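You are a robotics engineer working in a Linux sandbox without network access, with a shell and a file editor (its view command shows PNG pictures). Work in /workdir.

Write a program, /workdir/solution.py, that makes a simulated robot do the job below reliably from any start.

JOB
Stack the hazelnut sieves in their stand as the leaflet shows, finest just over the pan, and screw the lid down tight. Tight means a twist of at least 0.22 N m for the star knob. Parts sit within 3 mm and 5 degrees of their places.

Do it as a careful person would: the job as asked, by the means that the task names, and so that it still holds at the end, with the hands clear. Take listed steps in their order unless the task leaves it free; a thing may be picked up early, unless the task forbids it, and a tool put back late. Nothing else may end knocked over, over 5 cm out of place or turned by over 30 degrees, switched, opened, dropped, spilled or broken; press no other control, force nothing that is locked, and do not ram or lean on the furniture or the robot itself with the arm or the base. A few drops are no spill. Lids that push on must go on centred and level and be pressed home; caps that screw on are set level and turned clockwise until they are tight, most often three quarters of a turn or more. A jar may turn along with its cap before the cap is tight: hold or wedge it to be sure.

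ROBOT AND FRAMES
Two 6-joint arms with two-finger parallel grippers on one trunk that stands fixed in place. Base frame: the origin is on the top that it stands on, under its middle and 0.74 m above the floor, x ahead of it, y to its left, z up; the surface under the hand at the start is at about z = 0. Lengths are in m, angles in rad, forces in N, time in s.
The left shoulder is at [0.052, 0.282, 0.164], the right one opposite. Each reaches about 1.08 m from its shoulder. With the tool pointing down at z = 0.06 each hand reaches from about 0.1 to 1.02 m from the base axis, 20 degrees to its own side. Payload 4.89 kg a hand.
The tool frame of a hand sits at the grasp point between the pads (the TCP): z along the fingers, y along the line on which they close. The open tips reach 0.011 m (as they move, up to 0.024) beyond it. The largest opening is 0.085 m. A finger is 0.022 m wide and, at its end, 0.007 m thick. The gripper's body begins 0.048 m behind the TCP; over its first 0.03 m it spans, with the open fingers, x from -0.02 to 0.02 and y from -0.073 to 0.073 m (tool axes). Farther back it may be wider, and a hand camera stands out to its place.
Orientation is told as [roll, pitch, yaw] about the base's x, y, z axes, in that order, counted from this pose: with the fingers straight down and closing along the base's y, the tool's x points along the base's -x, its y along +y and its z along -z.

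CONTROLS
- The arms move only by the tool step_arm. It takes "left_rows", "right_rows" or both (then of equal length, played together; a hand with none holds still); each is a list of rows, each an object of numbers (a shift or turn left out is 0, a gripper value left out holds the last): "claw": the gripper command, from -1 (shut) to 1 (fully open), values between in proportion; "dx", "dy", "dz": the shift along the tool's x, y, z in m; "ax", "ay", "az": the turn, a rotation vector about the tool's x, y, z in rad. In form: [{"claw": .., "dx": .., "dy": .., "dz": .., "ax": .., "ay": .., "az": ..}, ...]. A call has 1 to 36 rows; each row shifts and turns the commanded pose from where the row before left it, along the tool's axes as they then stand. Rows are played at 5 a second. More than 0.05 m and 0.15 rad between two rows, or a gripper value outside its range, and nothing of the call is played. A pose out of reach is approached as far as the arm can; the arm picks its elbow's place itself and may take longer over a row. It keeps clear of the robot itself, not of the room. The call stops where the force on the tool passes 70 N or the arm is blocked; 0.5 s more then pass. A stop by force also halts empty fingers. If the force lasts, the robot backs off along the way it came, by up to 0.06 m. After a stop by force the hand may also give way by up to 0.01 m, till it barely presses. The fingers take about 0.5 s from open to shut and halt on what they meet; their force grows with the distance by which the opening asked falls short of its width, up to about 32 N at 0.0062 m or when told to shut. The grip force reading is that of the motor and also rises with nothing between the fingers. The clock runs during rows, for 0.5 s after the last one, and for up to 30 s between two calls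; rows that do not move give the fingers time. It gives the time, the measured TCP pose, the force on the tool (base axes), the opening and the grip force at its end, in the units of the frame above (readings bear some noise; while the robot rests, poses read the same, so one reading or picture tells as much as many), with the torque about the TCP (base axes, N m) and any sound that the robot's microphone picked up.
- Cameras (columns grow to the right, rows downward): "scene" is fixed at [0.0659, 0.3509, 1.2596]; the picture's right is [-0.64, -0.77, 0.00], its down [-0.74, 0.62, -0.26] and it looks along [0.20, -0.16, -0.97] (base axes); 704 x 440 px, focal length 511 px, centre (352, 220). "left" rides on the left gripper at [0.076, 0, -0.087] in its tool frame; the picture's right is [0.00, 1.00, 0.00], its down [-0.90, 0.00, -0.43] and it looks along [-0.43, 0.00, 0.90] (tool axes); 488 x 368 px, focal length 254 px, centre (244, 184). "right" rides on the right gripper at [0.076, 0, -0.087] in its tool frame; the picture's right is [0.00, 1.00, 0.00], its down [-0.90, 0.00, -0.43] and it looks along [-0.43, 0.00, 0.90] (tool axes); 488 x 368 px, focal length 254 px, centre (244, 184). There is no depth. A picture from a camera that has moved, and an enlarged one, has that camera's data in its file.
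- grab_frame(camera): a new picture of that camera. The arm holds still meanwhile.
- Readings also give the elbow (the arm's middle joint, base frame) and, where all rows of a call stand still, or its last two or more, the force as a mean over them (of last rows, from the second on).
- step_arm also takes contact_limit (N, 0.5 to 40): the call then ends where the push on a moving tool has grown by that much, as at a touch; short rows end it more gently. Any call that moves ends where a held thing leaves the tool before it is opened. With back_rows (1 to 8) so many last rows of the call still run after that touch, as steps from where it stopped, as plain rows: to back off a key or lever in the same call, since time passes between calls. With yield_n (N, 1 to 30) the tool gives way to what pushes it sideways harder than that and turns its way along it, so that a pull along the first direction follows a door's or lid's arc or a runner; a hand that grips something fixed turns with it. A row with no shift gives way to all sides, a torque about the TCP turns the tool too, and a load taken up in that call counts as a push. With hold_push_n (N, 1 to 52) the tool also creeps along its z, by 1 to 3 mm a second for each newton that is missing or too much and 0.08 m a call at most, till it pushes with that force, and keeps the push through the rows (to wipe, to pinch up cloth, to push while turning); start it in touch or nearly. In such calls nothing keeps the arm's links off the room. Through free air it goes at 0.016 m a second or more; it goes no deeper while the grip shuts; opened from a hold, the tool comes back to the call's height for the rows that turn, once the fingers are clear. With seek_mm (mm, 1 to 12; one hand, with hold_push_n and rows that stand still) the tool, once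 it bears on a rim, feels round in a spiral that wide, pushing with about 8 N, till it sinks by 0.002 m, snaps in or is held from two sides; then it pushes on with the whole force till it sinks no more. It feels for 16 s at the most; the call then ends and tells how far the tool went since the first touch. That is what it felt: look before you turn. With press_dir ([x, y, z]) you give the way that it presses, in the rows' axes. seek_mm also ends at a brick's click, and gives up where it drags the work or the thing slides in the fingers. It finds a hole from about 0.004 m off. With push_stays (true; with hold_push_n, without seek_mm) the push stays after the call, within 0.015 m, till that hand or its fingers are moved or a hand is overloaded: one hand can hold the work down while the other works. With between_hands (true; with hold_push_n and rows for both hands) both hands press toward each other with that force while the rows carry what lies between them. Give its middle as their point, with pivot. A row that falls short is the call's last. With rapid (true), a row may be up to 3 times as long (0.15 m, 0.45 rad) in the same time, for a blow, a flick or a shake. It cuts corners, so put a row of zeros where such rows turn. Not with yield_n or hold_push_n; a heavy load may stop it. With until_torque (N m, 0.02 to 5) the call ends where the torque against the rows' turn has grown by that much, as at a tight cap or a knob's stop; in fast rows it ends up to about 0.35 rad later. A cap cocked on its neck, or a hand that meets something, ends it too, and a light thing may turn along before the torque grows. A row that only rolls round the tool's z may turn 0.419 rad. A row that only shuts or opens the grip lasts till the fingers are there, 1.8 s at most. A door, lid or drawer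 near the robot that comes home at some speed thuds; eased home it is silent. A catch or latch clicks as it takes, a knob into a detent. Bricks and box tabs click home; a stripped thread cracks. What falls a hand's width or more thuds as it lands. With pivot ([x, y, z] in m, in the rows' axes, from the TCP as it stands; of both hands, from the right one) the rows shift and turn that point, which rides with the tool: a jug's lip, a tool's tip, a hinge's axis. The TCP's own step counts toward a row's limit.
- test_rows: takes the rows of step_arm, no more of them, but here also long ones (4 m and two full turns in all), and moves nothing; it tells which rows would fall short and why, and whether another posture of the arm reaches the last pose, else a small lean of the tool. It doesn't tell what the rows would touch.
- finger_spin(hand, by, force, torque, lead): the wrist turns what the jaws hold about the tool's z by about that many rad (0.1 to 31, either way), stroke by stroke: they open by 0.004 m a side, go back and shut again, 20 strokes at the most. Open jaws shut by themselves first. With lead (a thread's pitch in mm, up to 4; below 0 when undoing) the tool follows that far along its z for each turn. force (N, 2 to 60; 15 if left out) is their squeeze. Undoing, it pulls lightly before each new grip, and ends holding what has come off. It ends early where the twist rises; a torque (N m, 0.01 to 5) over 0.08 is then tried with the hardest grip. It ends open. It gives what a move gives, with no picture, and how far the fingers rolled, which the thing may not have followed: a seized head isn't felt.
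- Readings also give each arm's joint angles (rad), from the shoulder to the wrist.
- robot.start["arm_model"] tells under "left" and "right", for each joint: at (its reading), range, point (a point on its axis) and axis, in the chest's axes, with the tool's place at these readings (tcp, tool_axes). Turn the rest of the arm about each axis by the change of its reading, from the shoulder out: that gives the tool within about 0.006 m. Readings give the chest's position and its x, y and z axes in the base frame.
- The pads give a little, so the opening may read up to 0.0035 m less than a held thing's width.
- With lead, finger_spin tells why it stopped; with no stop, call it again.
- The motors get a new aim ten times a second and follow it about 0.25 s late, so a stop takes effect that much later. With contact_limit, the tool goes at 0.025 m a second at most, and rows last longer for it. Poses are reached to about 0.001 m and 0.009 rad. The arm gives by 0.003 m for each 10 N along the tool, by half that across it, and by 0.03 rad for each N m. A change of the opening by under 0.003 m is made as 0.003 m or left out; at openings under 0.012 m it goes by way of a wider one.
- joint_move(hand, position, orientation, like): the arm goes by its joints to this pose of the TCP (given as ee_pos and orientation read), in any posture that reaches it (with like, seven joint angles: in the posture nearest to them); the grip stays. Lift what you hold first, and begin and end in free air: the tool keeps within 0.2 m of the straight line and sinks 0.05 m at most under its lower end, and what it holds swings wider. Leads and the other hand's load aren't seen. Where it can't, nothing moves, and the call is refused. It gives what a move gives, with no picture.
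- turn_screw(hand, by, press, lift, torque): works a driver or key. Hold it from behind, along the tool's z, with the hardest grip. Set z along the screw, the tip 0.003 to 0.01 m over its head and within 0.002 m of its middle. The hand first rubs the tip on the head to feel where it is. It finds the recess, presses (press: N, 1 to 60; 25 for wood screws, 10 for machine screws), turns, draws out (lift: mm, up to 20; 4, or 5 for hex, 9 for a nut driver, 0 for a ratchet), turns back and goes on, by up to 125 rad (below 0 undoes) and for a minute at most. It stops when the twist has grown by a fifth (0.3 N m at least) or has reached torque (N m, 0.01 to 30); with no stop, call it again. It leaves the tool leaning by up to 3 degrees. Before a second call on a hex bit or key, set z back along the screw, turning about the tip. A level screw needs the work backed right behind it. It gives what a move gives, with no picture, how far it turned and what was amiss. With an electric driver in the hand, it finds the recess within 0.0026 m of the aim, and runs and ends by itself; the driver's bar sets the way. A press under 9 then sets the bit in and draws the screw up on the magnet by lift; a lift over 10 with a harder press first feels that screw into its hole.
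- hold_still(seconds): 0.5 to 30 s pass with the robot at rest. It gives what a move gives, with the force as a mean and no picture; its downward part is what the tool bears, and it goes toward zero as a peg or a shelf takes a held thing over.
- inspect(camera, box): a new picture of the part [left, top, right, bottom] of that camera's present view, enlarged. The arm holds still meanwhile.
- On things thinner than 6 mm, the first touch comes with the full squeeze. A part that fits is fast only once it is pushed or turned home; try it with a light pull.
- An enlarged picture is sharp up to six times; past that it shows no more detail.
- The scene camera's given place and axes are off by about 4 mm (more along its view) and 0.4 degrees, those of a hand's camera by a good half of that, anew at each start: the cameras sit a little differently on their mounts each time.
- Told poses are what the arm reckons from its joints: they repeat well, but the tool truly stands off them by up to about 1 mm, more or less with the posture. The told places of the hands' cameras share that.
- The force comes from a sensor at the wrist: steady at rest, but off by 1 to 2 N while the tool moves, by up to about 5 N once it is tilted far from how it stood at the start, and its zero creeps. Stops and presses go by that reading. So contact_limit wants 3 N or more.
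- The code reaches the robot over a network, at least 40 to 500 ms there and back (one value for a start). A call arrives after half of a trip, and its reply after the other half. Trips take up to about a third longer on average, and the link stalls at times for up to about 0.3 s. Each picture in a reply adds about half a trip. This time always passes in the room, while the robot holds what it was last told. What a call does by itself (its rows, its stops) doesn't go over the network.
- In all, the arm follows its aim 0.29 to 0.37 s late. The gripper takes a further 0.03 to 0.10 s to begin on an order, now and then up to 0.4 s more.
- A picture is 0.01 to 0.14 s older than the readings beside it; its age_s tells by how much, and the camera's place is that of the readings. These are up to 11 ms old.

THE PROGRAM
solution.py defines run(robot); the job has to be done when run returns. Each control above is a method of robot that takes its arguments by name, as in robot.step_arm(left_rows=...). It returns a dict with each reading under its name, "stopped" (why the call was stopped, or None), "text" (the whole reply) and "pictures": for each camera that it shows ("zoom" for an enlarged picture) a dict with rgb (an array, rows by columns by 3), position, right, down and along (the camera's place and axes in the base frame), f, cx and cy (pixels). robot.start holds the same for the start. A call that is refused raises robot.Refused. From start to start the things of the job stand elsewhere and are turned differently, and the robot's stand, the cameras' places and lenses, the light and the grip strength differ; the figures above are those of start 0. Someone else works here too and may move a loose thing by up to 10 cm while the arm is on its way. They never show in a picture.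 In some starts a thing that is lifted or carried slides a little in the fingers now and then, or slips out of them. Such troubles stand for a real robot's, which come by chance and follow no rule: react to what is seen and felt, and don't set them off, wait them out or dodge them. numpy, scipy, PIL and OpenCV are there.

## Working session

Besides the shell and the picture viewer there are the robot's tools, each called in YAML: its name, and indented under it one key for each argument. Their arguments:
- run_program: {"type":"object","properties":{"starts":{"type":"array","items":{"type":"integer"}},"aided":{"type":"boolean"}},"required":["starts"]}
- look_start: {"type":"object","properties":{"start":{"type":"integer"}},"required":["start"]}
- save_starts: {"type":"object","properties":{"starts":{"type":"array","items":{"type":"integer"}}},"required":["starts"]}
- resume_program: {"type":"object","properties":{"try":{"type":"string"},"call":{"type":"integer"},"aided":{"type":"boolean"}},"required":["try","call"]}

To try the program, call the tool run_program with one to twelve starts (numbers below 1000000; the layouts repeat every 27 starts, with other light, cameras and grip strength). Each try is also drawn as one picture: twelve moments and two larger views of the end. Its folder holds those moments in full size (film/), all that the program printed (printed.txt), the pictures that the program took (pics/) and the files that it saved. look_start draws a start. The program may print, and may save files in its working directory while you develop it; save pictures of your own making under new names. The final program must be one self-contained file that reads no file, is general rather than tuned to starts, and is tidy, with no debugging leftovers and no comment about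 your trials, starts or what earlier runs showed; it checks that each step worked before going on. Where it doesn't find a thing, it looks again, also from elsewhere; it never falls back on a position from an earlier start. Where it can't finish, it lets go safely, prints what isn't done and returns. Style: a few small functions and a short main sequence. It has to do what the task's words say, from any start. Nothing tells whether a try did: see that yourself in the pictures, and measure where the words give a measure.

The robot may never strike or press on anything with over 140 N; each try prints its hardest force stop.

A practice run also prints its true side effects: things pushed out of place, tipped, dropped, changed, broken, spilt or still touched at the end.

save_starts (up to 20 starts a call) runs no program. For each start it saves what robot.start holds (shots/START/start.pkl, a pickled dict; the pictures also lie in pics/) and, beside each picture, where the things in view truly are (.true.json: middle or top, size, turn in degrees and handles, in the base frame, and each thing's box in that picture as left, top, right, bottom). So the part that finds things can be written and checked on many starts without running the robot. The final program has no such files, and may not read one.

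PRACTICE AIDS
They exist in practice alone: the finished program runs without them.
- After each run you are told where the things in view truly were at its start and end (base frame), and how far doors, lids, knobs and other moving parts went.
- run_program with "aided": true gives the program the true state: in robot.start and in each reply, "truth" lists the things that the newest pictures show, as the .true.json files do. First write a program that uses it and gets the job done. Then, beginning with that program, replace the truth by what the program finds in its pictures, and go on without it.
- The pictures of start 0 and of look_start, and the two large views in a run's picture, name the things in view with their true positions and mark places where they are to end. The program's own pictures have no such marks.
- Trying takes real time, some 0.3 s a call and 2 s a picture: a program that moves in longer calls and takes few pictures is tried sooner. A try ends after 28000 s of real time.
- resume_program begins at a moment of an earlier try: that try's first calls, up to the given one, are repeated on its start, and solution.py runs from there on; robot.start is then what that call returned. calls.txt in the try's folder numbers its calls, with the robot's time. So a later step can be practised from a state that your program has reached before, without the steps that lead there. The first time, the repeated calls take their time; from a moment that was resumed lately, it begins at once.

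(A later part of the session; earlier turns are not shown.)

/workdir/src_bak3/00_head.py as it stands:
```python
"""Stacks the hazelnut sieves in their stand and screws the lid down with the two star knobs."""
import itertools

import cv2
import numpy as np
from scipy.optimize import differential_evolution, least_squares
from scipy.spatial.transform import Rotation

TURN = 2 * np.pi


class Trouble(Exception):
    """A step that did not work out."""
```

View /workdir/runs/050_start1004/film.png

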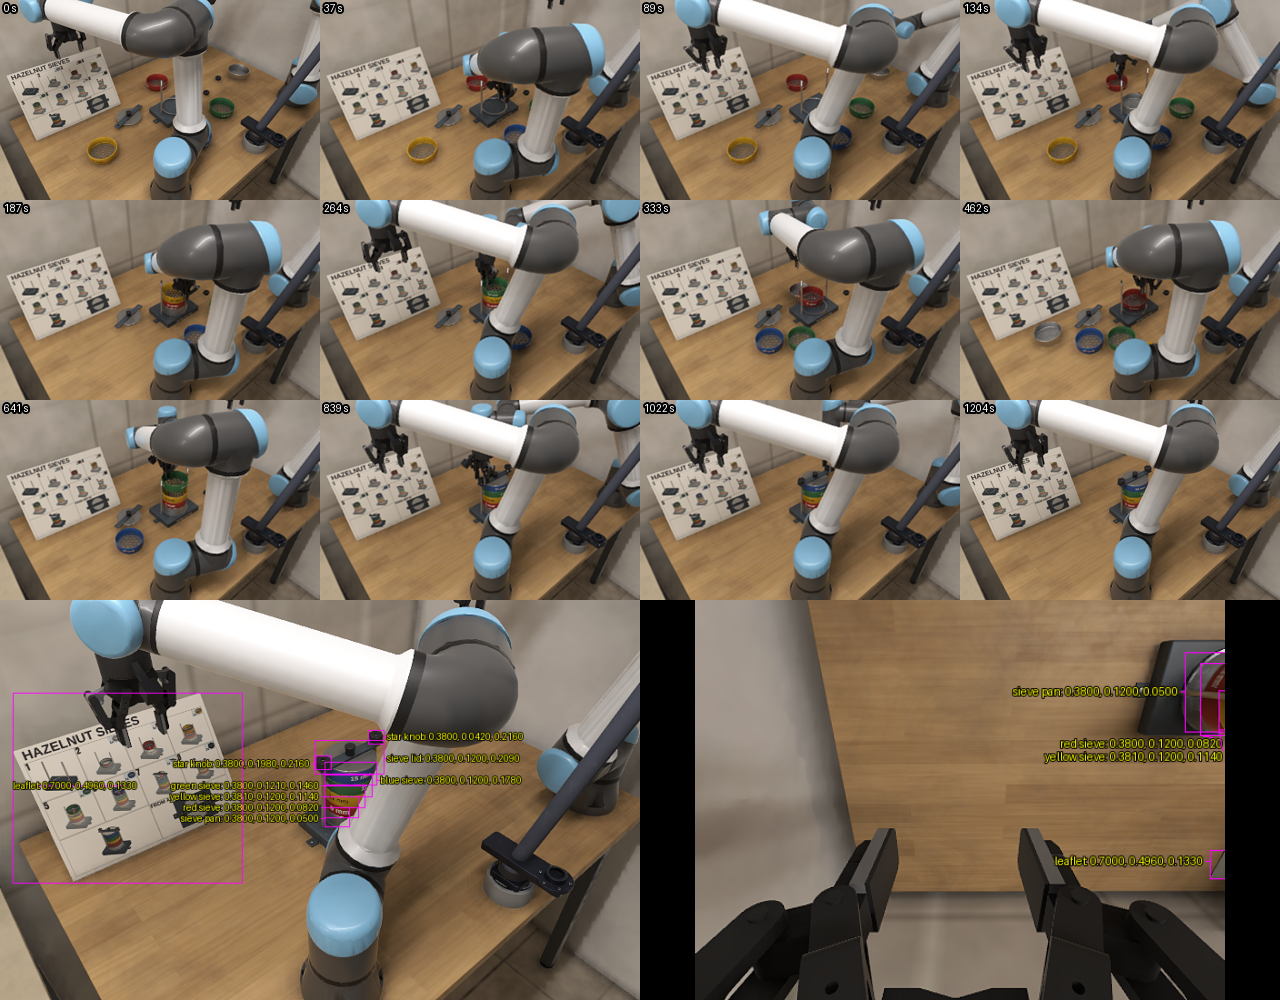

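```bash
cd /workdir && wc -l src/*.py && cat src/00_head.py src/10_geometry.py src/20_parts.py src/30_vision.py
```

```text
   16 src/00_head.py
   77 src/10_geometry.py
   63 src/20_parts.py
  177 src/30_vision.py
  151 src/40_arm.py
  137 src/50_cell.py
  112 src/60_survey.py
  266 src/70_handling.py
   68 src/80_main.py
 1067 total
"""Stacks the hazelnut sieves in their stand and screws the lid down with the two star knobs."""
import itertools
from functools import cached_property

import cv2
import numpy as np
from scipy.optimize import differential_evolution, least_squares
from scipy.spatial.transform import Rotation

TURN = 2 * np.pi


class Trouble(Exception):
    """A step that did not work out."""


# ---------------------------------------------------------------- geometry
# A pose is [x, y, z, roll, pitch, yaw]. A hand's frame has its origin at the TCP, y along the
# jaws and z up the gripper; a part's frame has its origin in the middle of its foot.

def pose(x=0., y=0., z=0., roll=0., pitch=0., yaw=0.):
    return np.array([x, y, z, roll, pitch, yaw], float)


def axes(at):
    return Rotation.from_euler('xyz', at[..., 3:]).as_matrix()


def carry(at, points):
    """Points given in the frame of a pose (or of each of several poses), in the outer frame."""
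    return np.asarray(points, float) @ np.swapaxes(axes(at), -1, -2) + at[..., None, :3]


def wrapped(angle):
    return (angle + np.pi) % TURN - np.pi


def unwound(at, yaw):
    """The same pose, with its yaw as near to the given one as whole turns bring it."""
    return np.r_[at[:5], yaw + wrapped(at[5] - yaw)]


def chain(a, b):
    angles = Rotation.from_matrix(axes(a) @ axes(b)).as_euler('xyz')
    return unwound(np.r_[carry(a, [b[:3]])[0], angles], a[5] + b[5])


def inverse(a):
    angles = Rotation.from_matrix(axes(a).T).as_euler('xyz')
    return unwound(np.r_[-a[:3] @ axes(a), angles], -a[5])


def raised(at, height):
    return at + pose(z=height)


def backed(at, length):
    """The pose (or each of several) moved along its own z."""
    return np.concatenate([at[..., :3] + length * axes(at)[..., 2], at[..., 3:]], -1)


def tilt(at):
    return np.arccos(np.clip(axes(at)[2, 2], -1, 1))


def apart(a, b):
    return np.hypot(a[0] - b[0], a[1] - b[1])


def distance(poses, at):
    """How unlike poses are, with 0.1 m counted as much as a radian."""
    return np.linalg.norm((poses - at) * (10, 10, 10, 1, 1, 1), axis=-1)


def between(waypoints, step=0.045, turn=0.11):
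    """Poses along the straight legs between waypoints, at most one step apart."""
    poses = [waypoints[0]]
    for a, b in zip(waypoints, waypoints[1:]):
        count = max(np.linalg.norm(b[:3] - a[:3]) / step, np.linalg.norm(b[3:] - a[3:]) / turn)
        poses += list(np.linspace(a, b, int(count) + 2)[1:])
    return np.array(poses)


def circle(radius, z=0., count=72):
    angles = np.arange(count) * TURN / count
    return np.c_[radius * np.cos(angles), radius * np.sin(angles), np.full(count, z)]


def rectangle(half_x, half_y, z):
    corners = [pose(a * half_x, b * half_y, z) for a, b in ((1, 1), (-1, 1), (-1, -1), (1, -1), (1, 1))]
    return between(corners, step=0.005)[:-1, :3]


# ---------------------------------------------------------------- the parts

RINGS = ('pan', 'red', 'yellow', 'green', 'blue')    # the leaflet's order, from the bottom up
LOOSE = RINGS[1:] + ('lid', 'pan', 'knob')           # from the easiest to tell to the hardest
PLATE_TOP, NESTING, ROD_OFFSET, ROD_TOP = 0.030, 0.032, 0.078, 0.224
RODS = (ROD_OFFSET, -ROD_OFFSET)
LID_SEAT = PLATE_TOP + len(RINGS) * NESTING
KNOB_SEAT = LID_SEAT + 0.016
THREAD_START, THREAD_PITCH = KNOB_SEAT + 0.0075, 0.00125
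TIGHT = 0.35                                         # N m; the job asks for at least 0.22
STEPS = ([(name, pose(z=PLATE_TOP + level * NESTING)) for level, name in enumerate(RINGS + ('lid',))]
         + [('knob', pose(0, rod, THREAD_START)) for rod in RODS])    # each part and its place in the stand


class Shape:
    """A kind of part: its bulk as discs (x, y, radius), its sharp edges as loops, the tubes (radii
    and heights) that may hide them, and where (radius, height) the pads take it."""

    def __init__(self, discs, height, loops, tubes, symmetry, grip=(0., 0.), width=0., opening=0.):
        self.discs, self.height, self.tubes, self.symmetry = np.array(discs), height, tubes, symmetry
        self.grip, self.width, self.opening = grip, width, opening
        self.points = np.concatenate(loops)
        self.runs = np.concatenate([np.roll(loop, -1, 0) - np.roll(loop, 1, 0) for loop in loops])

    def middle(self, at):
        return pose(*backed(at, self.height / 2)[:3])

    def resting(self, at):
        """That pose, at the height at which the part just touches the bench."""
        return raised(at, -carry(at, self.points)[:, 2].min())

    def edges(self, eye):
        """The points on its edges that show to an eye, followed by points just ahead of those."""
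        ways = (eye - self.points) / np.linalg.norm(eye - self.points, axis=1, keepdims=True)
        x, y, z = (self.points + np.arange(0.002, 0.13, 0.001)[:, None, None] * ways).T
        shown = ~np.any([(np.hypot(x, y) > inner) & (np.hypot(x, y) < outer) & (z > bottom) & (z < top)
                         for inner, outer, bottom, top in self.tubes], (0, 2))
        return np.r_[self.points[shown], (self.points + 0.05 * self.runs)[shown]]


def star(z):
    lobes = 0.0154 + 0.0012 * np.cos(np.arange(48) * 6 * TURN / 48)
    return circle(1., count=48) * lobes[:, None] + (0, 0, z)


RING = Shape([(0, 0, 0.06)], 0.04,
             [circle(0.06, 0.0395), circle(0.0575, 0.0403), circle(0.06, 0.008, 48),
              circle(0.057, 0.01, 36), circle(0.054, 0.0095, 36), circle(0.054, 0.0035, 48)],
             tubes=[(0.058, 0.0598, 0.008, 0.039)], symmetry=0, grip=(0.0585, 0.023), width=0.004, opening=0.03)
LID = Shape([(0, 0, 0.06), (0, 0.075, 0.02), (0, -0.075, 0.02)], 0.038,
            [circle(0.0598, 0.0105), rectangle(0.013, 0.0918, 0.016), circle(0.012, 0.0375, 16)]
            + [circle(0.0047, 0.016, 16) + (0, y, 0) for y in RODS],
            tubes=[(0., 0.0115, 0.016, 0.037)], symmetry=2, grip=(0., 0.031), width=0.024, opening=0.05)
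KNOB = Shape([(0, 0, 0.017)], 0.02,
             [star(0.02), star(0.008), circle(0.004, 0.02, 32), circle(0.009, 0., 48), circle(0.004, 0., 24)],
             tubes=[(0., 0.015, 0.0082, 0.0198), (0., 0.0088, 0.0002, 0.009)],
             symmetry=6, grip=(0., 0.015), width=0.03, opening=0.055)
STAND = Shape([(0, 0, 0.064)] + [(x, y, 0.01) for x, y, _ in rectangle(0.061, 0.09, 0)[::2]], PLATE_TOP,
              [circle(0.0568, 0.038, 120), circle(0.064, 0.038, 120), rectangle(0.0705, 0.0993, 0.029)],
              tubes=[(0.0575, 0.0635, PLATE_TOP, 0.0375)], symmetry=2)
SHAPES = dict(dict.fromkeys(RINGS, RING), lid=LID, knob=KNOB, stand=STAND)


# ---------------------------------------------------------------- seeing

CELL = 0.004
GRID = np.mgrid[-0.08:0.95:CELL, -0.95:1.05:CELL].transpose(1, 2, 0)


def above(value, limit, width=0.1):
    return np.clip(0.5 + (value - limit) / width, 0, 1)


def colour_layers(rgb):
    """How much each pixel looks like each material, judged against the wood of the bench."""
    red, green, blue = np.log(cv2.GaussianBlur(rgb, (0, 0), 0.6) + 8).transpose(2, 0, 1)
    warm, sallow = red - green, green - blue
    wood = (warm > 0.1) & (warm < 0.4) & (sallow > 0.18) & (sallow < 0.6) & (green > 3.9)
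    if wood.any():
        warm, sallow = warm - np.median(warm[wood]), sallow - np.median(sallow[wood])
    layers = {'red': above(warm, 0.22),
              'yellow': above(sallow, 0.22) * above(warm, -0.15),
              'green': above(-warm, 0.3) * above(sallow, -0.2),
              'blue': above(-sallow, 0.45, 0.06) * above(-warm, 0.22)}
    plain = 1 - np.max(list(layers.values()), 0)
    wooden = above(warm + sallow, -0.26)
    shade = np.log(cv2.medianBlur(rgb[..., 1].astype(np.uint8), 51) + 8.) - green
    dark = plain * np.maximum(above(shade, 0.45), (1 - wooden) * above(shade, -0.1)).astype(np.float32)
    return dict(layers, bench=plain * wooden, lit=plain * wooden * (1 - dark), grey=plain * (1 - wooden),
                plain=plain, dark=dark)


def edge_layers(rgb):
    """The structure tensor (xx, 2xy, yy) of the picture at twice its size."""
    large = cv2.resize(cv2.GaussianBlur(rgb, (0, 0), 0.7), None, fx=2, fy=2,
                       interpolation=cv2.INTER_CUBIC)
    level = cv2.GaussianBlur(large.mean(2), (0, 0), 16)[..., None] + 20
    dy, dx = np.gradient(large, axis=(0, 1)) / level
    return np.dstack([(dx * dx).sum(2), 2 * (dx * dy).sum(2), (dy * dy).sum(2)])


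def sample(layer, spots):
    return cv2.remap(layer, spots.astype(np.float32), None, cv2.INTER_LINEAR)


class Picture:
    """A picture of a hand's camera. `mount` is how far that camera sits off its told place."""

    def __init__(self, shot, hand, opening, mount):
        self.rgb, self.mount, self.place = shot['rgb'], mount, np.array(shot['position'])
        self.axes = np.array([shot['right'], shot['down'], shot['along']]).T
        self.focus, self.middle = shot['f'], np.array([shot['cx'], shot['cy']]) - 0.5
        self.free = np.ones(self.rgb.shape[:2], np.float32)    # 0 where something hides the room
        jaw = opening / 2
        finger = (-0.013, 0.013), (jaw - 0.001, jaw + 0.017), (jaw / 4 - 0.025, 0.04)
        link = (-0.02, 0.02), (jaw, jaw + 0.04), (0.024, 0.05)
        palm = (-0.03, 0.02), (0., 0.08), (0.058, 0.06)
        for box, side in itertools.product((finger, link, palm), (1, -1)):
            self.hide(hand, box[0], side * np.array(box[1]), box[2])

    @cached_property
    def colours(self):
        return colour_layers(self.rgb.astype(np.float32))

    @cached_property
    def edges(self):
        return edge_layers(self.rgb.astype(np.float32))

    def hide(self, frame, *box):
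        """Leaves out what lies behind a box, given by its spans along the frame's axes."""
        corners = self.pixels(carry(frame, list(itertools.product(*box))))
        cv2.fillConvexPoly(self.free, cv2.convexHull(corners.round().astype(np.int32)), 0)

    def pixels(self, points, mount=None):
        seen = carry(self.mount if mount is None else mount, (points - self.place) @ self.axes)
        return self.middle + self.focus * seen[..., :2] / np.maximum(seen[..., 2:], 1e-3)

    def from_above(self, z):
        """The colour layers laid out on GRID at height z, and where the picture shows that plane."""
        spots = self.pixels(np.dstack([GRID, np.full(GRID.shape[:2], z)]))
        seen = sample(self.free, spots)
        return {colour: seen * sample(layer, spots) for colour, layer in self.colours.items()}, seen

    def on_edges(self, outlines):
        """For each piece of these outlines: the contrast across it, how true to its course
        the edge there runs (0 to 1), and whether it is in view."""
        spots, ahead = np.split(self.pixels(outlines), 2, axis=1)
        tx, ty = (ahead - spots).transpose(2, 0, 1)
        xx, xy, yy = sample(self.edges, 2 * spots + 0.5).transpose(2, 0, 1)
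        across = abs(xx * ty * ty - xy * tx * ty + yy * tx * tx) / (tx * tx + ty * ty + 1e-9)
        return np.sqrt(across), across / (xx + yy + 1e-9), sample(self.free, spots)


def marks(name, yaw):
    """What a part looks like from above: areas, each with the colour that it should have."""
    u, v = np.mgrid[-36:37, -36:37] * CELL
    x, y = abs(u * np.cos(yaw) + v * np.sin(yaw)), abs(v * np.cos(yaw) - u * np.sin(yaw))
    r = np.hypot(u, v)

    def band(inner, outer):
        return (r >= inner) & (r < outer)

    if name == 'knob':
        return [('dark', band(0, 0.013)), ('lit', band(0.024, 0.03))]
    if name == 'pan':
        return [('grey', band(0, 0.04)), ('grey', band(0.05, 0.058)), ('bench', band(0.066, 0.076))]
    if name == 'lid':
        return [('grey', band(0, 0.056)), ('grey', (x < 0.01) & (y > 0.066) & (y < 0.088)),
                ('bench', band(0.067, 0.078) & (x > 0.024))]
    if name == 'stand':
        edge = np.maximum(x - 0.07, y - 0.098)
        return [('grey', edge < -0.02), ('grey', (edge > -0.014) & (edge < -0.003)),
                ('bench', (edge > 0.006) & (edge < 0.022))]
    return [(name, band(0.052, 0.062)), ('plain', band(0, 0.025))]


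def likeness(layers, seen, areas):
    """For each cell of GRID: the least share of its colour that any of the areas has there."""
    shares = []
    for colour, area in areas:
        kernel = (area / area.sum()).astype(np.float32)
        found, shown = (cv2.filter2D(layer, -1, kernel, borderType=cv2.BORDER_CONSTANT)
                        for layer in (layers[colour], seen))
        shares.append(found / np.maximum(shown, 0.6 if colour == 'lit' else 0.85))
    return np.min(shares, 0)


def sightings(picture, name):
    """Where the picture seems to show that part standing on the bench, as (likeness, pose)."""
    layers, seen = picture.from_above({'lid': 0.014, 'knob': 0.014, 'stand': 0.028}.get(name, 0.036))
    yaws = np.arange(-6, 6) * np.pi / 12 if SHAPES[name].symmetry == 2 else [0.]
    maps = np.array([likeness(layers, seen, marks(name, yaw)) for yaw in yaws])
    best, found = maps.max(0), []
    while best.max() > (0.45 if name in RINGS[1:] else 0.6):
        cell = np.unravel_index(best.argmax(), best.shape)
        found.append((best[cell], pose(*GRID[cell], yaw=yaws[maps[:, cell[0], cell[1]].argmax()])))
        best[np.linalg.norm(GRID - GRID[cell], axis=2) < 1.5 * SHAPES[name].discs[0, 2]] = 0
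    return found


def fit(picture, name, guess, play, pivot=None):
    """The pose near the guess at which the part's edges lie best on those of the picture, and the
    share of them that it shows. `play` is how far it may be shifted and turned about the pivot."""
    pivot = SHAPES[name].middle(guess) if pivot is None else pivot
    local = chain(inverse(pivot), guess)
    shown = SHAPES[name].edges(carry(inverse(guess), [picture.place])[0])
    edges, free = carry(local, shown), play > 0

    def changes(values):
        full = np.zeros((values.shape[1], 6))
        full[:, free] = values.T * play[free]
        return full

    def misfit(values):
        contrast, true, seen = picture.on_edges(carry(pivot, carry(changes(values), edges)))
        step = seen * contrast * true ** 2
        return 0.04 * abs(values).sum(0) - (step / (step + 0.05)).mean(1)

    best = differential_evolution(misfit, [(-1, 1)] * free.sum(), strategy='rand1bin', popsize=20,
                                  mutation=(0.3, 0.8), recombination=0.9, maxiter=200, tol=0.001,
                                  polish=False, vectorized=True, updating='deferred', seed=1)
    found = chain(chain(pivot, changes(best.x[:, None])[0]), local)
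    contrast, true, seen = picture.on_edges(carry(found, shown)[None])
    return found, (seen * contrast * true ** 8 > 0.02).sum() / max(seen.sum(), 0.4 * seen.size)


def calibrate(pictures, stands):
    """The camera's mount and the stand's pose that explain where each picture shows the stand."""
    points = STAND.points[::8]
    spots = [picture.pixels(carry(stand, points)) for picture, stand in zip(pictures, stands)]

    def misfit(values):
        stand = carry(pose(*values[6:8], yaw=values[8]), points)
        errors = [picture.pixels(stand, values[:6]) - seen for picture, seen in zip(pictures, spots)]
        return np.r_[np.ravel(errors), values[:3] / 0.002, values[3:6] / 0.004]

    values = least_squares(misfit, np.r_[np.zeros(6), stands[0][[0, 1, 5]]]).x
    return values[:6], pose(*values[6:8], yaw=values[8])
```

```bash
cd /workdir && cat src/40_arm.py src/50_cell.py src/60_survey.py
```

```text
# ---------------------------------------------------------------- the arms

TO_TOOL = (-1, 1, -1)    # from the axes of a hand's frame to those that the robot's rows use


def beads(*links):
    """Balls [x, y, z, radius] strung along links given as (starts, ends, radius, count)."""
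    strings = []
    for starts, ends, radius, count in links:
        centres = np.linspace(starts, ends, count, axis=1)
        strings.append(np.dstack([centres, np.full(centres.shape[:2], radius)]))
    return np.concatenate(strings, 1)


def gap(these, those):
    """The least distance between two sets of balls, for each pose."""
    spans = np.linalg.norm(these[:, :, None, :3] - those[:, None, :, :3], axis=-1)
    return (spans - these[:, :, None, 3] - those[:, None, :, 3]).min((1, 2))


def rows_along(poses):
    """The rows of step_arm that lead a hand from each pose to the next."""
    rows = []
    for start, end in zip(poses, poses[1:]):
        shift = chain(inverse(start), end)
        values = np.r_[shift[:3] * TO_TOOL, Rotation.from_matrix(axes(shift)).as_rotvec() * TO_TOOL]
        rows.append(dict(zip(('dx', 'dy', 'dz', 'ax', 'ay', 'az'), values.tolist())))
    return rows


def claw(opening):
    return float(np.clip(2 * opening / 0.085 - 1, -1, 1))


class Arm:
    """One arm: where it is, what it holds, and the calls that move it."""

    def __init__(self, robot, name):
        self.robot, self.name, self.side = robot, name, 1 if name == 'left' else -1
        self.shoulder = np.add(robot.start['chest position'], robot.start['arm_model'][name]['point'][0])
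        self.mount = pose()    # how far the camera sits off its told place
        self.stand = None      # the stand's pose as this hand measures it
        self.load = None       # the name of what it holds
        self.gripped = None    # the pose of that in the hand's frame when it was gripped
        self.held = None       # the same as it was last seen
        self.bias = 0.         # how much too high the camera saw it while it still stood on the bench
        self.read(robot.start)

    def read(self, reply):
        joints = reply[f'{self.name}_joint angles']
        told = np.r_[reply[f'{self.name}_ee_pos'], reply[f'{self.name}_orientation']]
        self.aim = self.pose = unwound(told, self.side * (joints[6] - joints[0]))
        self.opening = reply[f'{self.name}_opening']
        return reply

    def call(self, control, **arguments):
        try:
            reply = self.read(control(**arguments))
        except self.robot.Refused as refusal:
            raise Trouble(f'the {self.name} arm refused: {refusal}') from refusal
        if self.load and self.opening < SHAPES[self.load].width / 3:
            self.load = None
            raise Trouble('it has slipped out of the fingers')
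        return reply

    def play(self, rows, **options):
        return self.call(self.robot.step_arm, **{f'{self.name}_rows': rows}, **options)

    def reaches(self, *waypoints):
        """Whether the robot could take this hand through the waypoints. Nothing moves."""
        rows = rows_along(between([self.aim, *waypoints], step=1., turn=0.5))
        try:
            reply = self.robot.test_rows(**{f'{self.name}_rows': rows})
        except self.robot.Refused:
            return False
        return f'{self.name} hand would fall short' not in reply

    def move(self, *waypoints, step=0.045, opening=None, **options):
        """Goes through the waypoints. Returns why the move was stopped, or None."""
        poses = between([self.aim, *waypoints], step)
        rows = rows_along(poses)
        if opening is not None:
            rows[0]['claw'] = claw(opening)
        for first in range(0, len(rows), 36):
            stopped = self.play(rows[first:first + 36], **options)['stopped']
            if stopped:
                return stopped
        miss = self.pose - poses[-1]
        if np.linalg.norm(miss[:3]) > 0.008 or np.linalg.norm(miss[3:]) > 0.04:
            return 'it fell short'
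        self.aim = poses[-1] + 0.3 * miss    # the motors keep their aim, not the pose that was reached
        return None

    def go(self, *waypoints, **options):
        stopped = self.move(*waypoints, **options)
        if stopped:
            raise Trouble(f'the {self.name} arm did not arrive: {stopped}')

    def grip(self, opening):
        aim = self.aim
        self.play([{'claw': claw(opening)}])
        self.aim = aim

    def push_home(self, seek):
        """Pushes lightly straight down, feeling round or just giving way, so that its load sinks home."""
        down = -axes(self.pose)[2] * TO_TOOL
        manner = {'seek_mm': 3} if seek else {'yield_n': 1.5}
        self.play([{'dz': 0.}] * 14, hold_push_n=6, press_dir=down.tolist(), **manner)

    def look(self):
        shot = self.robot.grab_frame(camera=self.name)['pictures'][self.name]
        return Picture(shot, self.pose, self.opening, self.mount)

    def heading(self, poses):
        out = poses[:, :3] + 0.242 * axes(poses)[:, :, 2] - self.shoulder
        span = np.hypot(out[:, 0], out[:, 1])
        return np.arctan2(out[:, 1], out[:, 0]) + self.side * np.arcsin(np.minimum(0.134 / span, 1)), span

    def limbs(self, poses, opening, loaded=True):
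        """For each pose of the hand: trunk, forearm, wrist and tip as balls, and the reach to spare."""
        heading, span = self.heading(poses)
        up, ahead = axes(poses)[:, :, 2], np.c_[np.cos(heading), np.sin(heading), 0 * heading]
        inward, shoulder = self.side * np.cross(ahead, (0, 0, 1)), self.shoulder + 0 * ahead
        across = self.side * np.cross(up, inward)
        neck = poses[:, :3] + 0.242 * up
        bend = neck - 0.1 * across / np.linalg.norm(across, axis=1, keepdims=True)
        forward, rise = ((bend - shoulder) * ahead).sum(1), bend[:, 2] - self.shoulder[2]
        reach = np.hypot(forward, rise)
        slope = np.arctan2(rise, forward) + np.arccos(np.minimum((0.027 + reach ** 2) / (0.85 * reach), 1))
        elbow = shoulder + 0.425 * (ahead * np.cos(slope)[:, None] + np.outer(np.sin(slope), (0, 0, 1)))
        trunk = beads((shoulder - (0, 0, 0.16), shoulder + (0, 0, 0.02), 0.064, 6),
                      (shoulder + 0.04 * inward, shoulder + 0.158 * inward, 0.06, 4),
                      (shoulder + 0.138 * inward, elbow + 0.138 * inward, 0.05, 10))
        forearm = beads((elbow + 0.027 * inward, elbow + 0.147 * inward, 0.055, 4),
                        (elbow, bend - 0.127 * inward, 0.04, 10))
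        wrist = beads((bend - 0.147 * inward, bend, 0.04, 5), (1.3 * bend - 0.3 * neck, neck, 0.04, 4),
                      (neck + 0.035 * up, poses[:, :3] + 0.085 * up, 0.04, 7))
        tip = [(-0.076, 0, 0.097, 0.028)]
        for side in (1, -1):
            tip += [(0, side * (opening / 2 + 0.002), z, 0.012) for z in (-0.01, 0.005, 0.02)]
            tip += [(0, side * (opening / 4 + 0.03), 0.055, 0.022)]
        if self.load and loaded:
            for x, y, radius in SHAPES[self.load].discs:
                rim = circle(max(radius - 0.015, 0), 0.015, 12 if radius > 0.02 else 1) + (x, y, 0)
                tip += [(*point, 0.02) for point in carry(self.held, rim)]
        tip = np.array(tip)
        tip = np.dstack([carry(poses, tip[:, :3]), np.tile(tip[:, 3], (len(poses), 1))])
        spare = np.min([0.82 - reach, span - 0.145, 0.2 * (3.0 - abs(poses[:, 5] - heading))], 0)
        return trunk, forearm, wrist, tip, spare


# ---------------------------------------------------------------- the workplace

TRAVEL = 0.30       # height at which a hand carries things over the rods
HOVER = 0.07        # height over a grip from which a hand takes its last look
ROOMY = 0.03        # clearance beyond which more is of no use
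NARROW = 0.004      # clearance that is too little
MAST = beads((np.array([[0., 0., 0.]]), np.array([[0., 0., 0.05]]), 0.055, 2),
             (np.array([[-0.1, 0., 0.085]]), np.array([[0.05, 0., 0.085]]), 0.035, 6),
             (np.array([[0.02, 0., 0.1]]), np.array([[-0.2, 0., 0.9]]), 0.03, 24))


def crowding(clearance):
    """What it costs to pass that near to something."""
    return (np.maximum(ROOMY - clearance, 0) / 0.01) ** 2 + 100 * (clearance < NARROW)


class Cell:
    """The robot and what is known of the things around it."""

    def __init__(self, robot):
        self.robot, self.arms = robot, [Arm(robot, 'left'), Arm(robot, 'right')]
        self.stand = None
        self.done = 0                                # how many of the STEPS are done
        self.shaken = False                          # whether the stack was touched since its last check
        self.shift = pose()                          # how far off its place the next part is aimed
        self.loose = {name: [] for name in LOOSE}    # where the other parts were last seen
        self.doubted = []                            # where a hand came away empty
        self.leaflet = np.empty((0, 4))
        self.walls = None                            # ahead, right and left
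        self.choice, self.shunned = pose(), []       # hand poses: the last, and those that failed

    def missing(self):
        return [name for name, _ in STEPS[self.done:]]

    def other(self, arm):
        return self.arms[arm is self.arms[0]]

    def posts(self, spared=None):
        """All that stands on the bench but the spared thing, as upright cylinders [x, y, radius, top]."""
        posts = list(self.leaflet)
        things = [(name, at) for name in LOOSE for at in self.loose[name] if at is not spared]
        if self.stand is not None:
            rods = carry(self.stand, [(0, y, 0) for y in RODS])
            posts += [(x, y, 0.004, ROD_TOP) for x, y, _ in rods]
            if self.stand is not spared:
                things.append(('stand', self.stand))
                top = min(PLATE_TOP + self.done * NESTING, KNOB_SEAT)
                posts += [(*self.stand[:2], 0.061, top)] + [(x, y, 0.018, top) for x, y, _ in rods]
        for name, at in things:
            discs = SHAPES[name].discs
            centres = carry(at, discs * (1, 1, 0))
            posts += [(x, y, r, z + SHAPES[name].height) for (x, y, z), r in zip(centres, discs[:, 2])]
        return np.array(posts).reshape(-1, 4)

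    def clearance(self, arm, poses, opening=0.085, loaded=True, spared=None, other_at=None):
        """For each pose of that hand: how near the arm and its load come to anything."""
        if len(poses) > 40:    # by halves, to spare memory
            return np.concatenate([self.clearance(arm, half, opening, loaded, spared, other_at)
                                   for half in np.array_split(poses, 2)])
        trunk, forearm, wrist, tip, spare = arm.limbs(poses, opening, loaded)
        other = self.other(arm)
        other_at = other.pose if other_at is None else other_at
        others = np.concatenate([*other.limbs(other_at[None], other.opening)[:4], MAST], 1)
        links = np.concatenate([trunk[:, 6:], forearm, wrist], 1)
        balls = np.concatenate([links, tip], 1)
        gaps = [spare, gap(wrist, trunk) - 0.04, gap(tip, trunk) - 0.018, gap(links, others) - 0.04,
                gap(tip, others) - 0.018, (balls[..., 2] - balls[..., 3])[:, :links.shape[1] + 1].min(1)]
        posts = self.posts(spared)
        if len(posts):
            beside = np.linalg.norm(balls[:, :, None, :2] - posts[:, :2], axis=-1) - posts[:, 2]
            over = np.maximum(balls[:, :, None, 2] - posts[:, 3], 0)
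            gaps.append((np.hypot(np.maximum(beside, 0), over) - balls[:, :, None, 3]).min((1, 2)))
        if self.walls is not None:
            x, y, _, radius = balls.transpose(2, 0, 1)
            ahead, right, left = self.walls
            gaps.append((np.min([ahead - x, y - right, left - y], 0) - radius).min(1))
        return np.min(gaps, 0)

    def route(self, arm, goal, opening, *onward):
        """Waypoints to the goal, straight or up, across and down, that keep best clear of
        everything and from which the arm also gets on to the onward poses; or None."""
        def lifted(at, height, out):
            away = (at[:2] - arm.shoulder[:2]) / apart(at, arm.shoulder)
            return np.r_[at[:2] + out * away, max(at[2], height), at[3:]]

        opening, routes, rated = max(arm.opening, opening or 0), [[goal]], []
        if self.clearance(arm, goal[None], opening)[0] < 0:
            return None
        outs = sorted(itertools.product((0, 0.1, 0.2), repeat=2), key=sum)
        for (first, last), height, bow in itertools.product(outs, (TRAVEL, TRAVEL + 0.08), (0, 0.12, -0.12)):
            start, end = lifted(arm.aim, height, first), lifted(goal, height, last)
            routes.append([start, lifted((start + end) / 2, height, bow), end, goal])
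        for route in routes:
            room = self.clearance(arm, between([arm.aim, *route], 0.02), opening)
            if room.min() > ROOMY and arm.reaches(*route, *onward):
                return route
            if room.min() > min(NARROW, room[0] - 0.002):
                rated.append((crowding(room).sum() + 0.1 * len(room), route))
        best = [route for _, route in sorted(rated, key=lambda option: option[0])[:4]]
        return next((route for route in best if arm.reaches(*route, *onward)), None)

    def travel(self, arm, goal, opening=None):
        route = self.route(arm, goal, opening)
        if route is None:
            raise Trouble(f'no clear way for the {arm.name} arm')
        arm.go(*route, opening=opening)

    def parking(self, arm):
        return pose(0.42, self.stand[1] + arm.side * 0.42, 0.42)

    def park(self, arm):
        if np.linalg.norm((arm.pose - self.parking(arm))[:3]) > 0.02:
            self.travel(arm, self.parking(arm))

    def approach(self, arms, options, lead_in, opening, spared=None):
        """Of (cost, pose) options for a hand, picks one that leaves room and is within reach, and
        brings the hand to lead_in(pose). Returns the arm and the pose."""
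        rated = []
        for arm in arms:
            costs, poses = map(np.array, zip(*options))
            swing = wrapped(poses[:, 5] - arm.heading(poses)[0])
            poses[:, 5] = arm.heading(poses)[0] + swing
            room = np.min([self.clearance(arm, these, opening, False, spared, self.parking(self.other(arm)))
                           for these in (poses, lead_in(poses))], 0)
            costs += crowding(room) + 0.2 * abs(swing) + 0.2 * distance(poses, arm.pose)
            costs += 6 * np.maximum(-arm.side * poses[:, 1], 0)
            costs += sum(4 * (distance(poses, failed) < 0.6) for failed in self.shunned)
            rated += [(costs[i], arm, poses[i]) for i in np.argsort(costs)[:12] if room[i] > NARROW]
        for _, arm, self.choice in sorted(rated, key=lambda option: option[0]):
            self.park(self.other(arm))
            route = self.route(arm, lead_in(self.choice), opening, self.choice)
            if route:
                arm.go(*route, opening=None if arm.load else opening)
                return arm, self.choice
        raise Trouble('no hand has room to get there')


# ---------------------------------------------------------------- finding things

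# From where each hand looks at its own side and at the middle, as (x, y, outward roll), round by round.
VIEWS = (((0.5, 0.27, 0.12), (0.4, 0.06, 0)),
         ((0.56, 0.3, 0.4), (0.32, 0.12, 0)),
         ((0.38, 0.28, 0.35), (0.47, 0.06, 0)))


def room_at(cell, at):
    """How far that spot on the bench is from the bench's ends, the robot and the known things."""
    posts = [(*arm.shoulder[:2], 0.075, 1) for arm in cell.arms] + [(0, 0, 0.06, 1), *cell.posts()]
    x, y, radius, _ = np.array(posts).T
    ahead, right, left = cell.walls
    return min(*np.hypot(x - at[0], y - at[1]) - radius, ahead - at[0], at[1] - right, left - at[1])


def note_parts(cell, pictures):
    """Notes afresh where the pictures show the parts that are not yet in place, and returns
    whether all of them are beyond doubt."""
    missing = cell.missing()
    for picture in pictures:
        picture.hide(cell.stand, (-0.073, 0.073), (-0.102, 0.102), (0, PLATE_TOP))
        if 'lid' not in missing:
            picture.hide(cell.stand, (-0.018, 0.018), (-0.097, 0.097), (LID_SEAT, ROD_TOP + 0.01))
    cell.loose, sure = {name: [] for name in LOOSE}, 0
    for name in (name for name in LOOSE if name in missing):
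        found = [sighting for picture in pictures for sighting in sightings(picture, name)]
        rated = []
        for own, at in found:
            votes = sum(like ** 6 for like, near in found if apart(near, at) < 0.02)
            doubts = sum(apart(spot, at) < 0.02 for spot in cell.doubted)
            rated.append((votes * 0.1 ** doubts, own, at))
        for votes, _, at in sorted(rated, key=lambda option: option[:2], reverse=True):
            fits = room_at(cell, at) > 0.6 * SHAPES[name].discs[0, 2]
            if fits and len(cell.loose[name]) < missing.count(name):
                cell.loose[name].append(at)
                sure += votes > (0.8 if name == 'knob' else 0.05)
    return sure == len(missing)


def note_fixtures(cell, pictures):
    """Notes the stand, the bench's ends (which may be walls) and the leaflet that stands on it."""
    found = [(*sighting, picture) for picture in pictures for sighting in sightings(picture, 'stand')]
    if not found:
        return
    _, at, picture = max(found, key=lambda sighting: sighting[0])
    cell.stand = fit(picture, 'stand', at, pose(0.015, 0.015, yaw=0.25))[0]
    wood = np.max([picture.from_above(0)[0]['lit'] for picture in pictures], 0) > 0.5
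    wood = cv2.morphologyEx(wood.astype(np.uint8), cv2.MORPH_OPEN, np.ones((5, 5), np.uint8))
    _, labels, stats, _ = cv2.connectedComponentsWithStats(wood)
    bench = labels == 1 + stats[1:, cv2.CC_STAT_AREA].argmax()
    xs, ys = GRID[bench.sum(1) > 40, 0, 0], GRID[0, bench.sum(0) > 40, 1]
    cell.walls = xs.max() + 0.005, ys.min() - 0.005, ys.max() + 0.005
    x, y = GRID.transpose(2, 0, 1)
    covered = ~bench & (x > 0.2) & (x < xs.max()) & (y > ys.min()) & (y < ys.max())
    large = cv2.morphologyEx(covered.astype(np.uint8), cv2.MORPH_OPEN, np.ones((31, 61), np.uint8))
    spots = GRID[::8, ::8][large[::8, ::8] > 0]
    cell.leaflet = np.array([(x, y, 0.02, min(0.27, 0.07 + 1.4 * (x - spots[:, 0].min())))
                             for x, y in spots]).reshape(-1, 4)


def survey(cell, outer, inner):
    """Pictures of the bench from above: from each hand one at its own side and one near the middle."""
    def visit(arm, x, y, roll):
        route = cell.route(arm, pose(x, arm.side * y, 0.5, arm.side * roll, 0.44), 0.085)
        if route:
            arm.go(*route, opening=0.085)

    pictures = []
    for spot in (outer, inner):
        for arm in cell.arms:
            visit(arm, *spot)
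            pictures.append(arm.look())
            if spot is inner:
                visit(arm, *outer)
    return pictures


def search(cell):
    """Looks over the bench, and again from elsewhere if need be. Returns whether all that is
    missing from the stand has been found."""
    pictures = []
    for outer, inner in VIEWS:
        pictures += survey(cell, outer, inner)
        if cell.stand is None:
            note_fixtures(cell, pictures)
        if cell.stand is not None and note_parts(cell, pictures):
            return True
    if cell.stand is None:
        raise Trouble('the stand is not in sight')
    return False


def measure_stand(cell, arm):
    """Looks at the stand from all sides, which also tells how this hand's camera is mounted."""
    cell.park(cell.other(arm))
    views = [pose(-0.02, 0, TRAVEL), pose(-0.0585, 0, 0.13, yaw=np.pi / 2), pose(-0.0585, 0, 0.13, yaw=-np.pi / 2),
             pose(0.02, 0, TRAVEL, yaw=-arm.side * 2.7)]
    pictures, stands = [], []
    for view in views:
        cell.travel(arm, chain(cell.stand, view), opening=0.03)
        picture = arm.look()
        stand, quality = fit(picture, 'stand', cell.stand, pose(0.012, 0.012, 0.008, yaw=0.05))
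        if quality > 0.4:
            pictures.append(picture)
            stands.append(stand)
    if len(pictures) < 3:
        raise Trouble(f'the {arm.name} camera does not show the stand well')
    arm.mount, arm.stand = calibrate(pictures, stands)
    cell.stand = arm.stand
```

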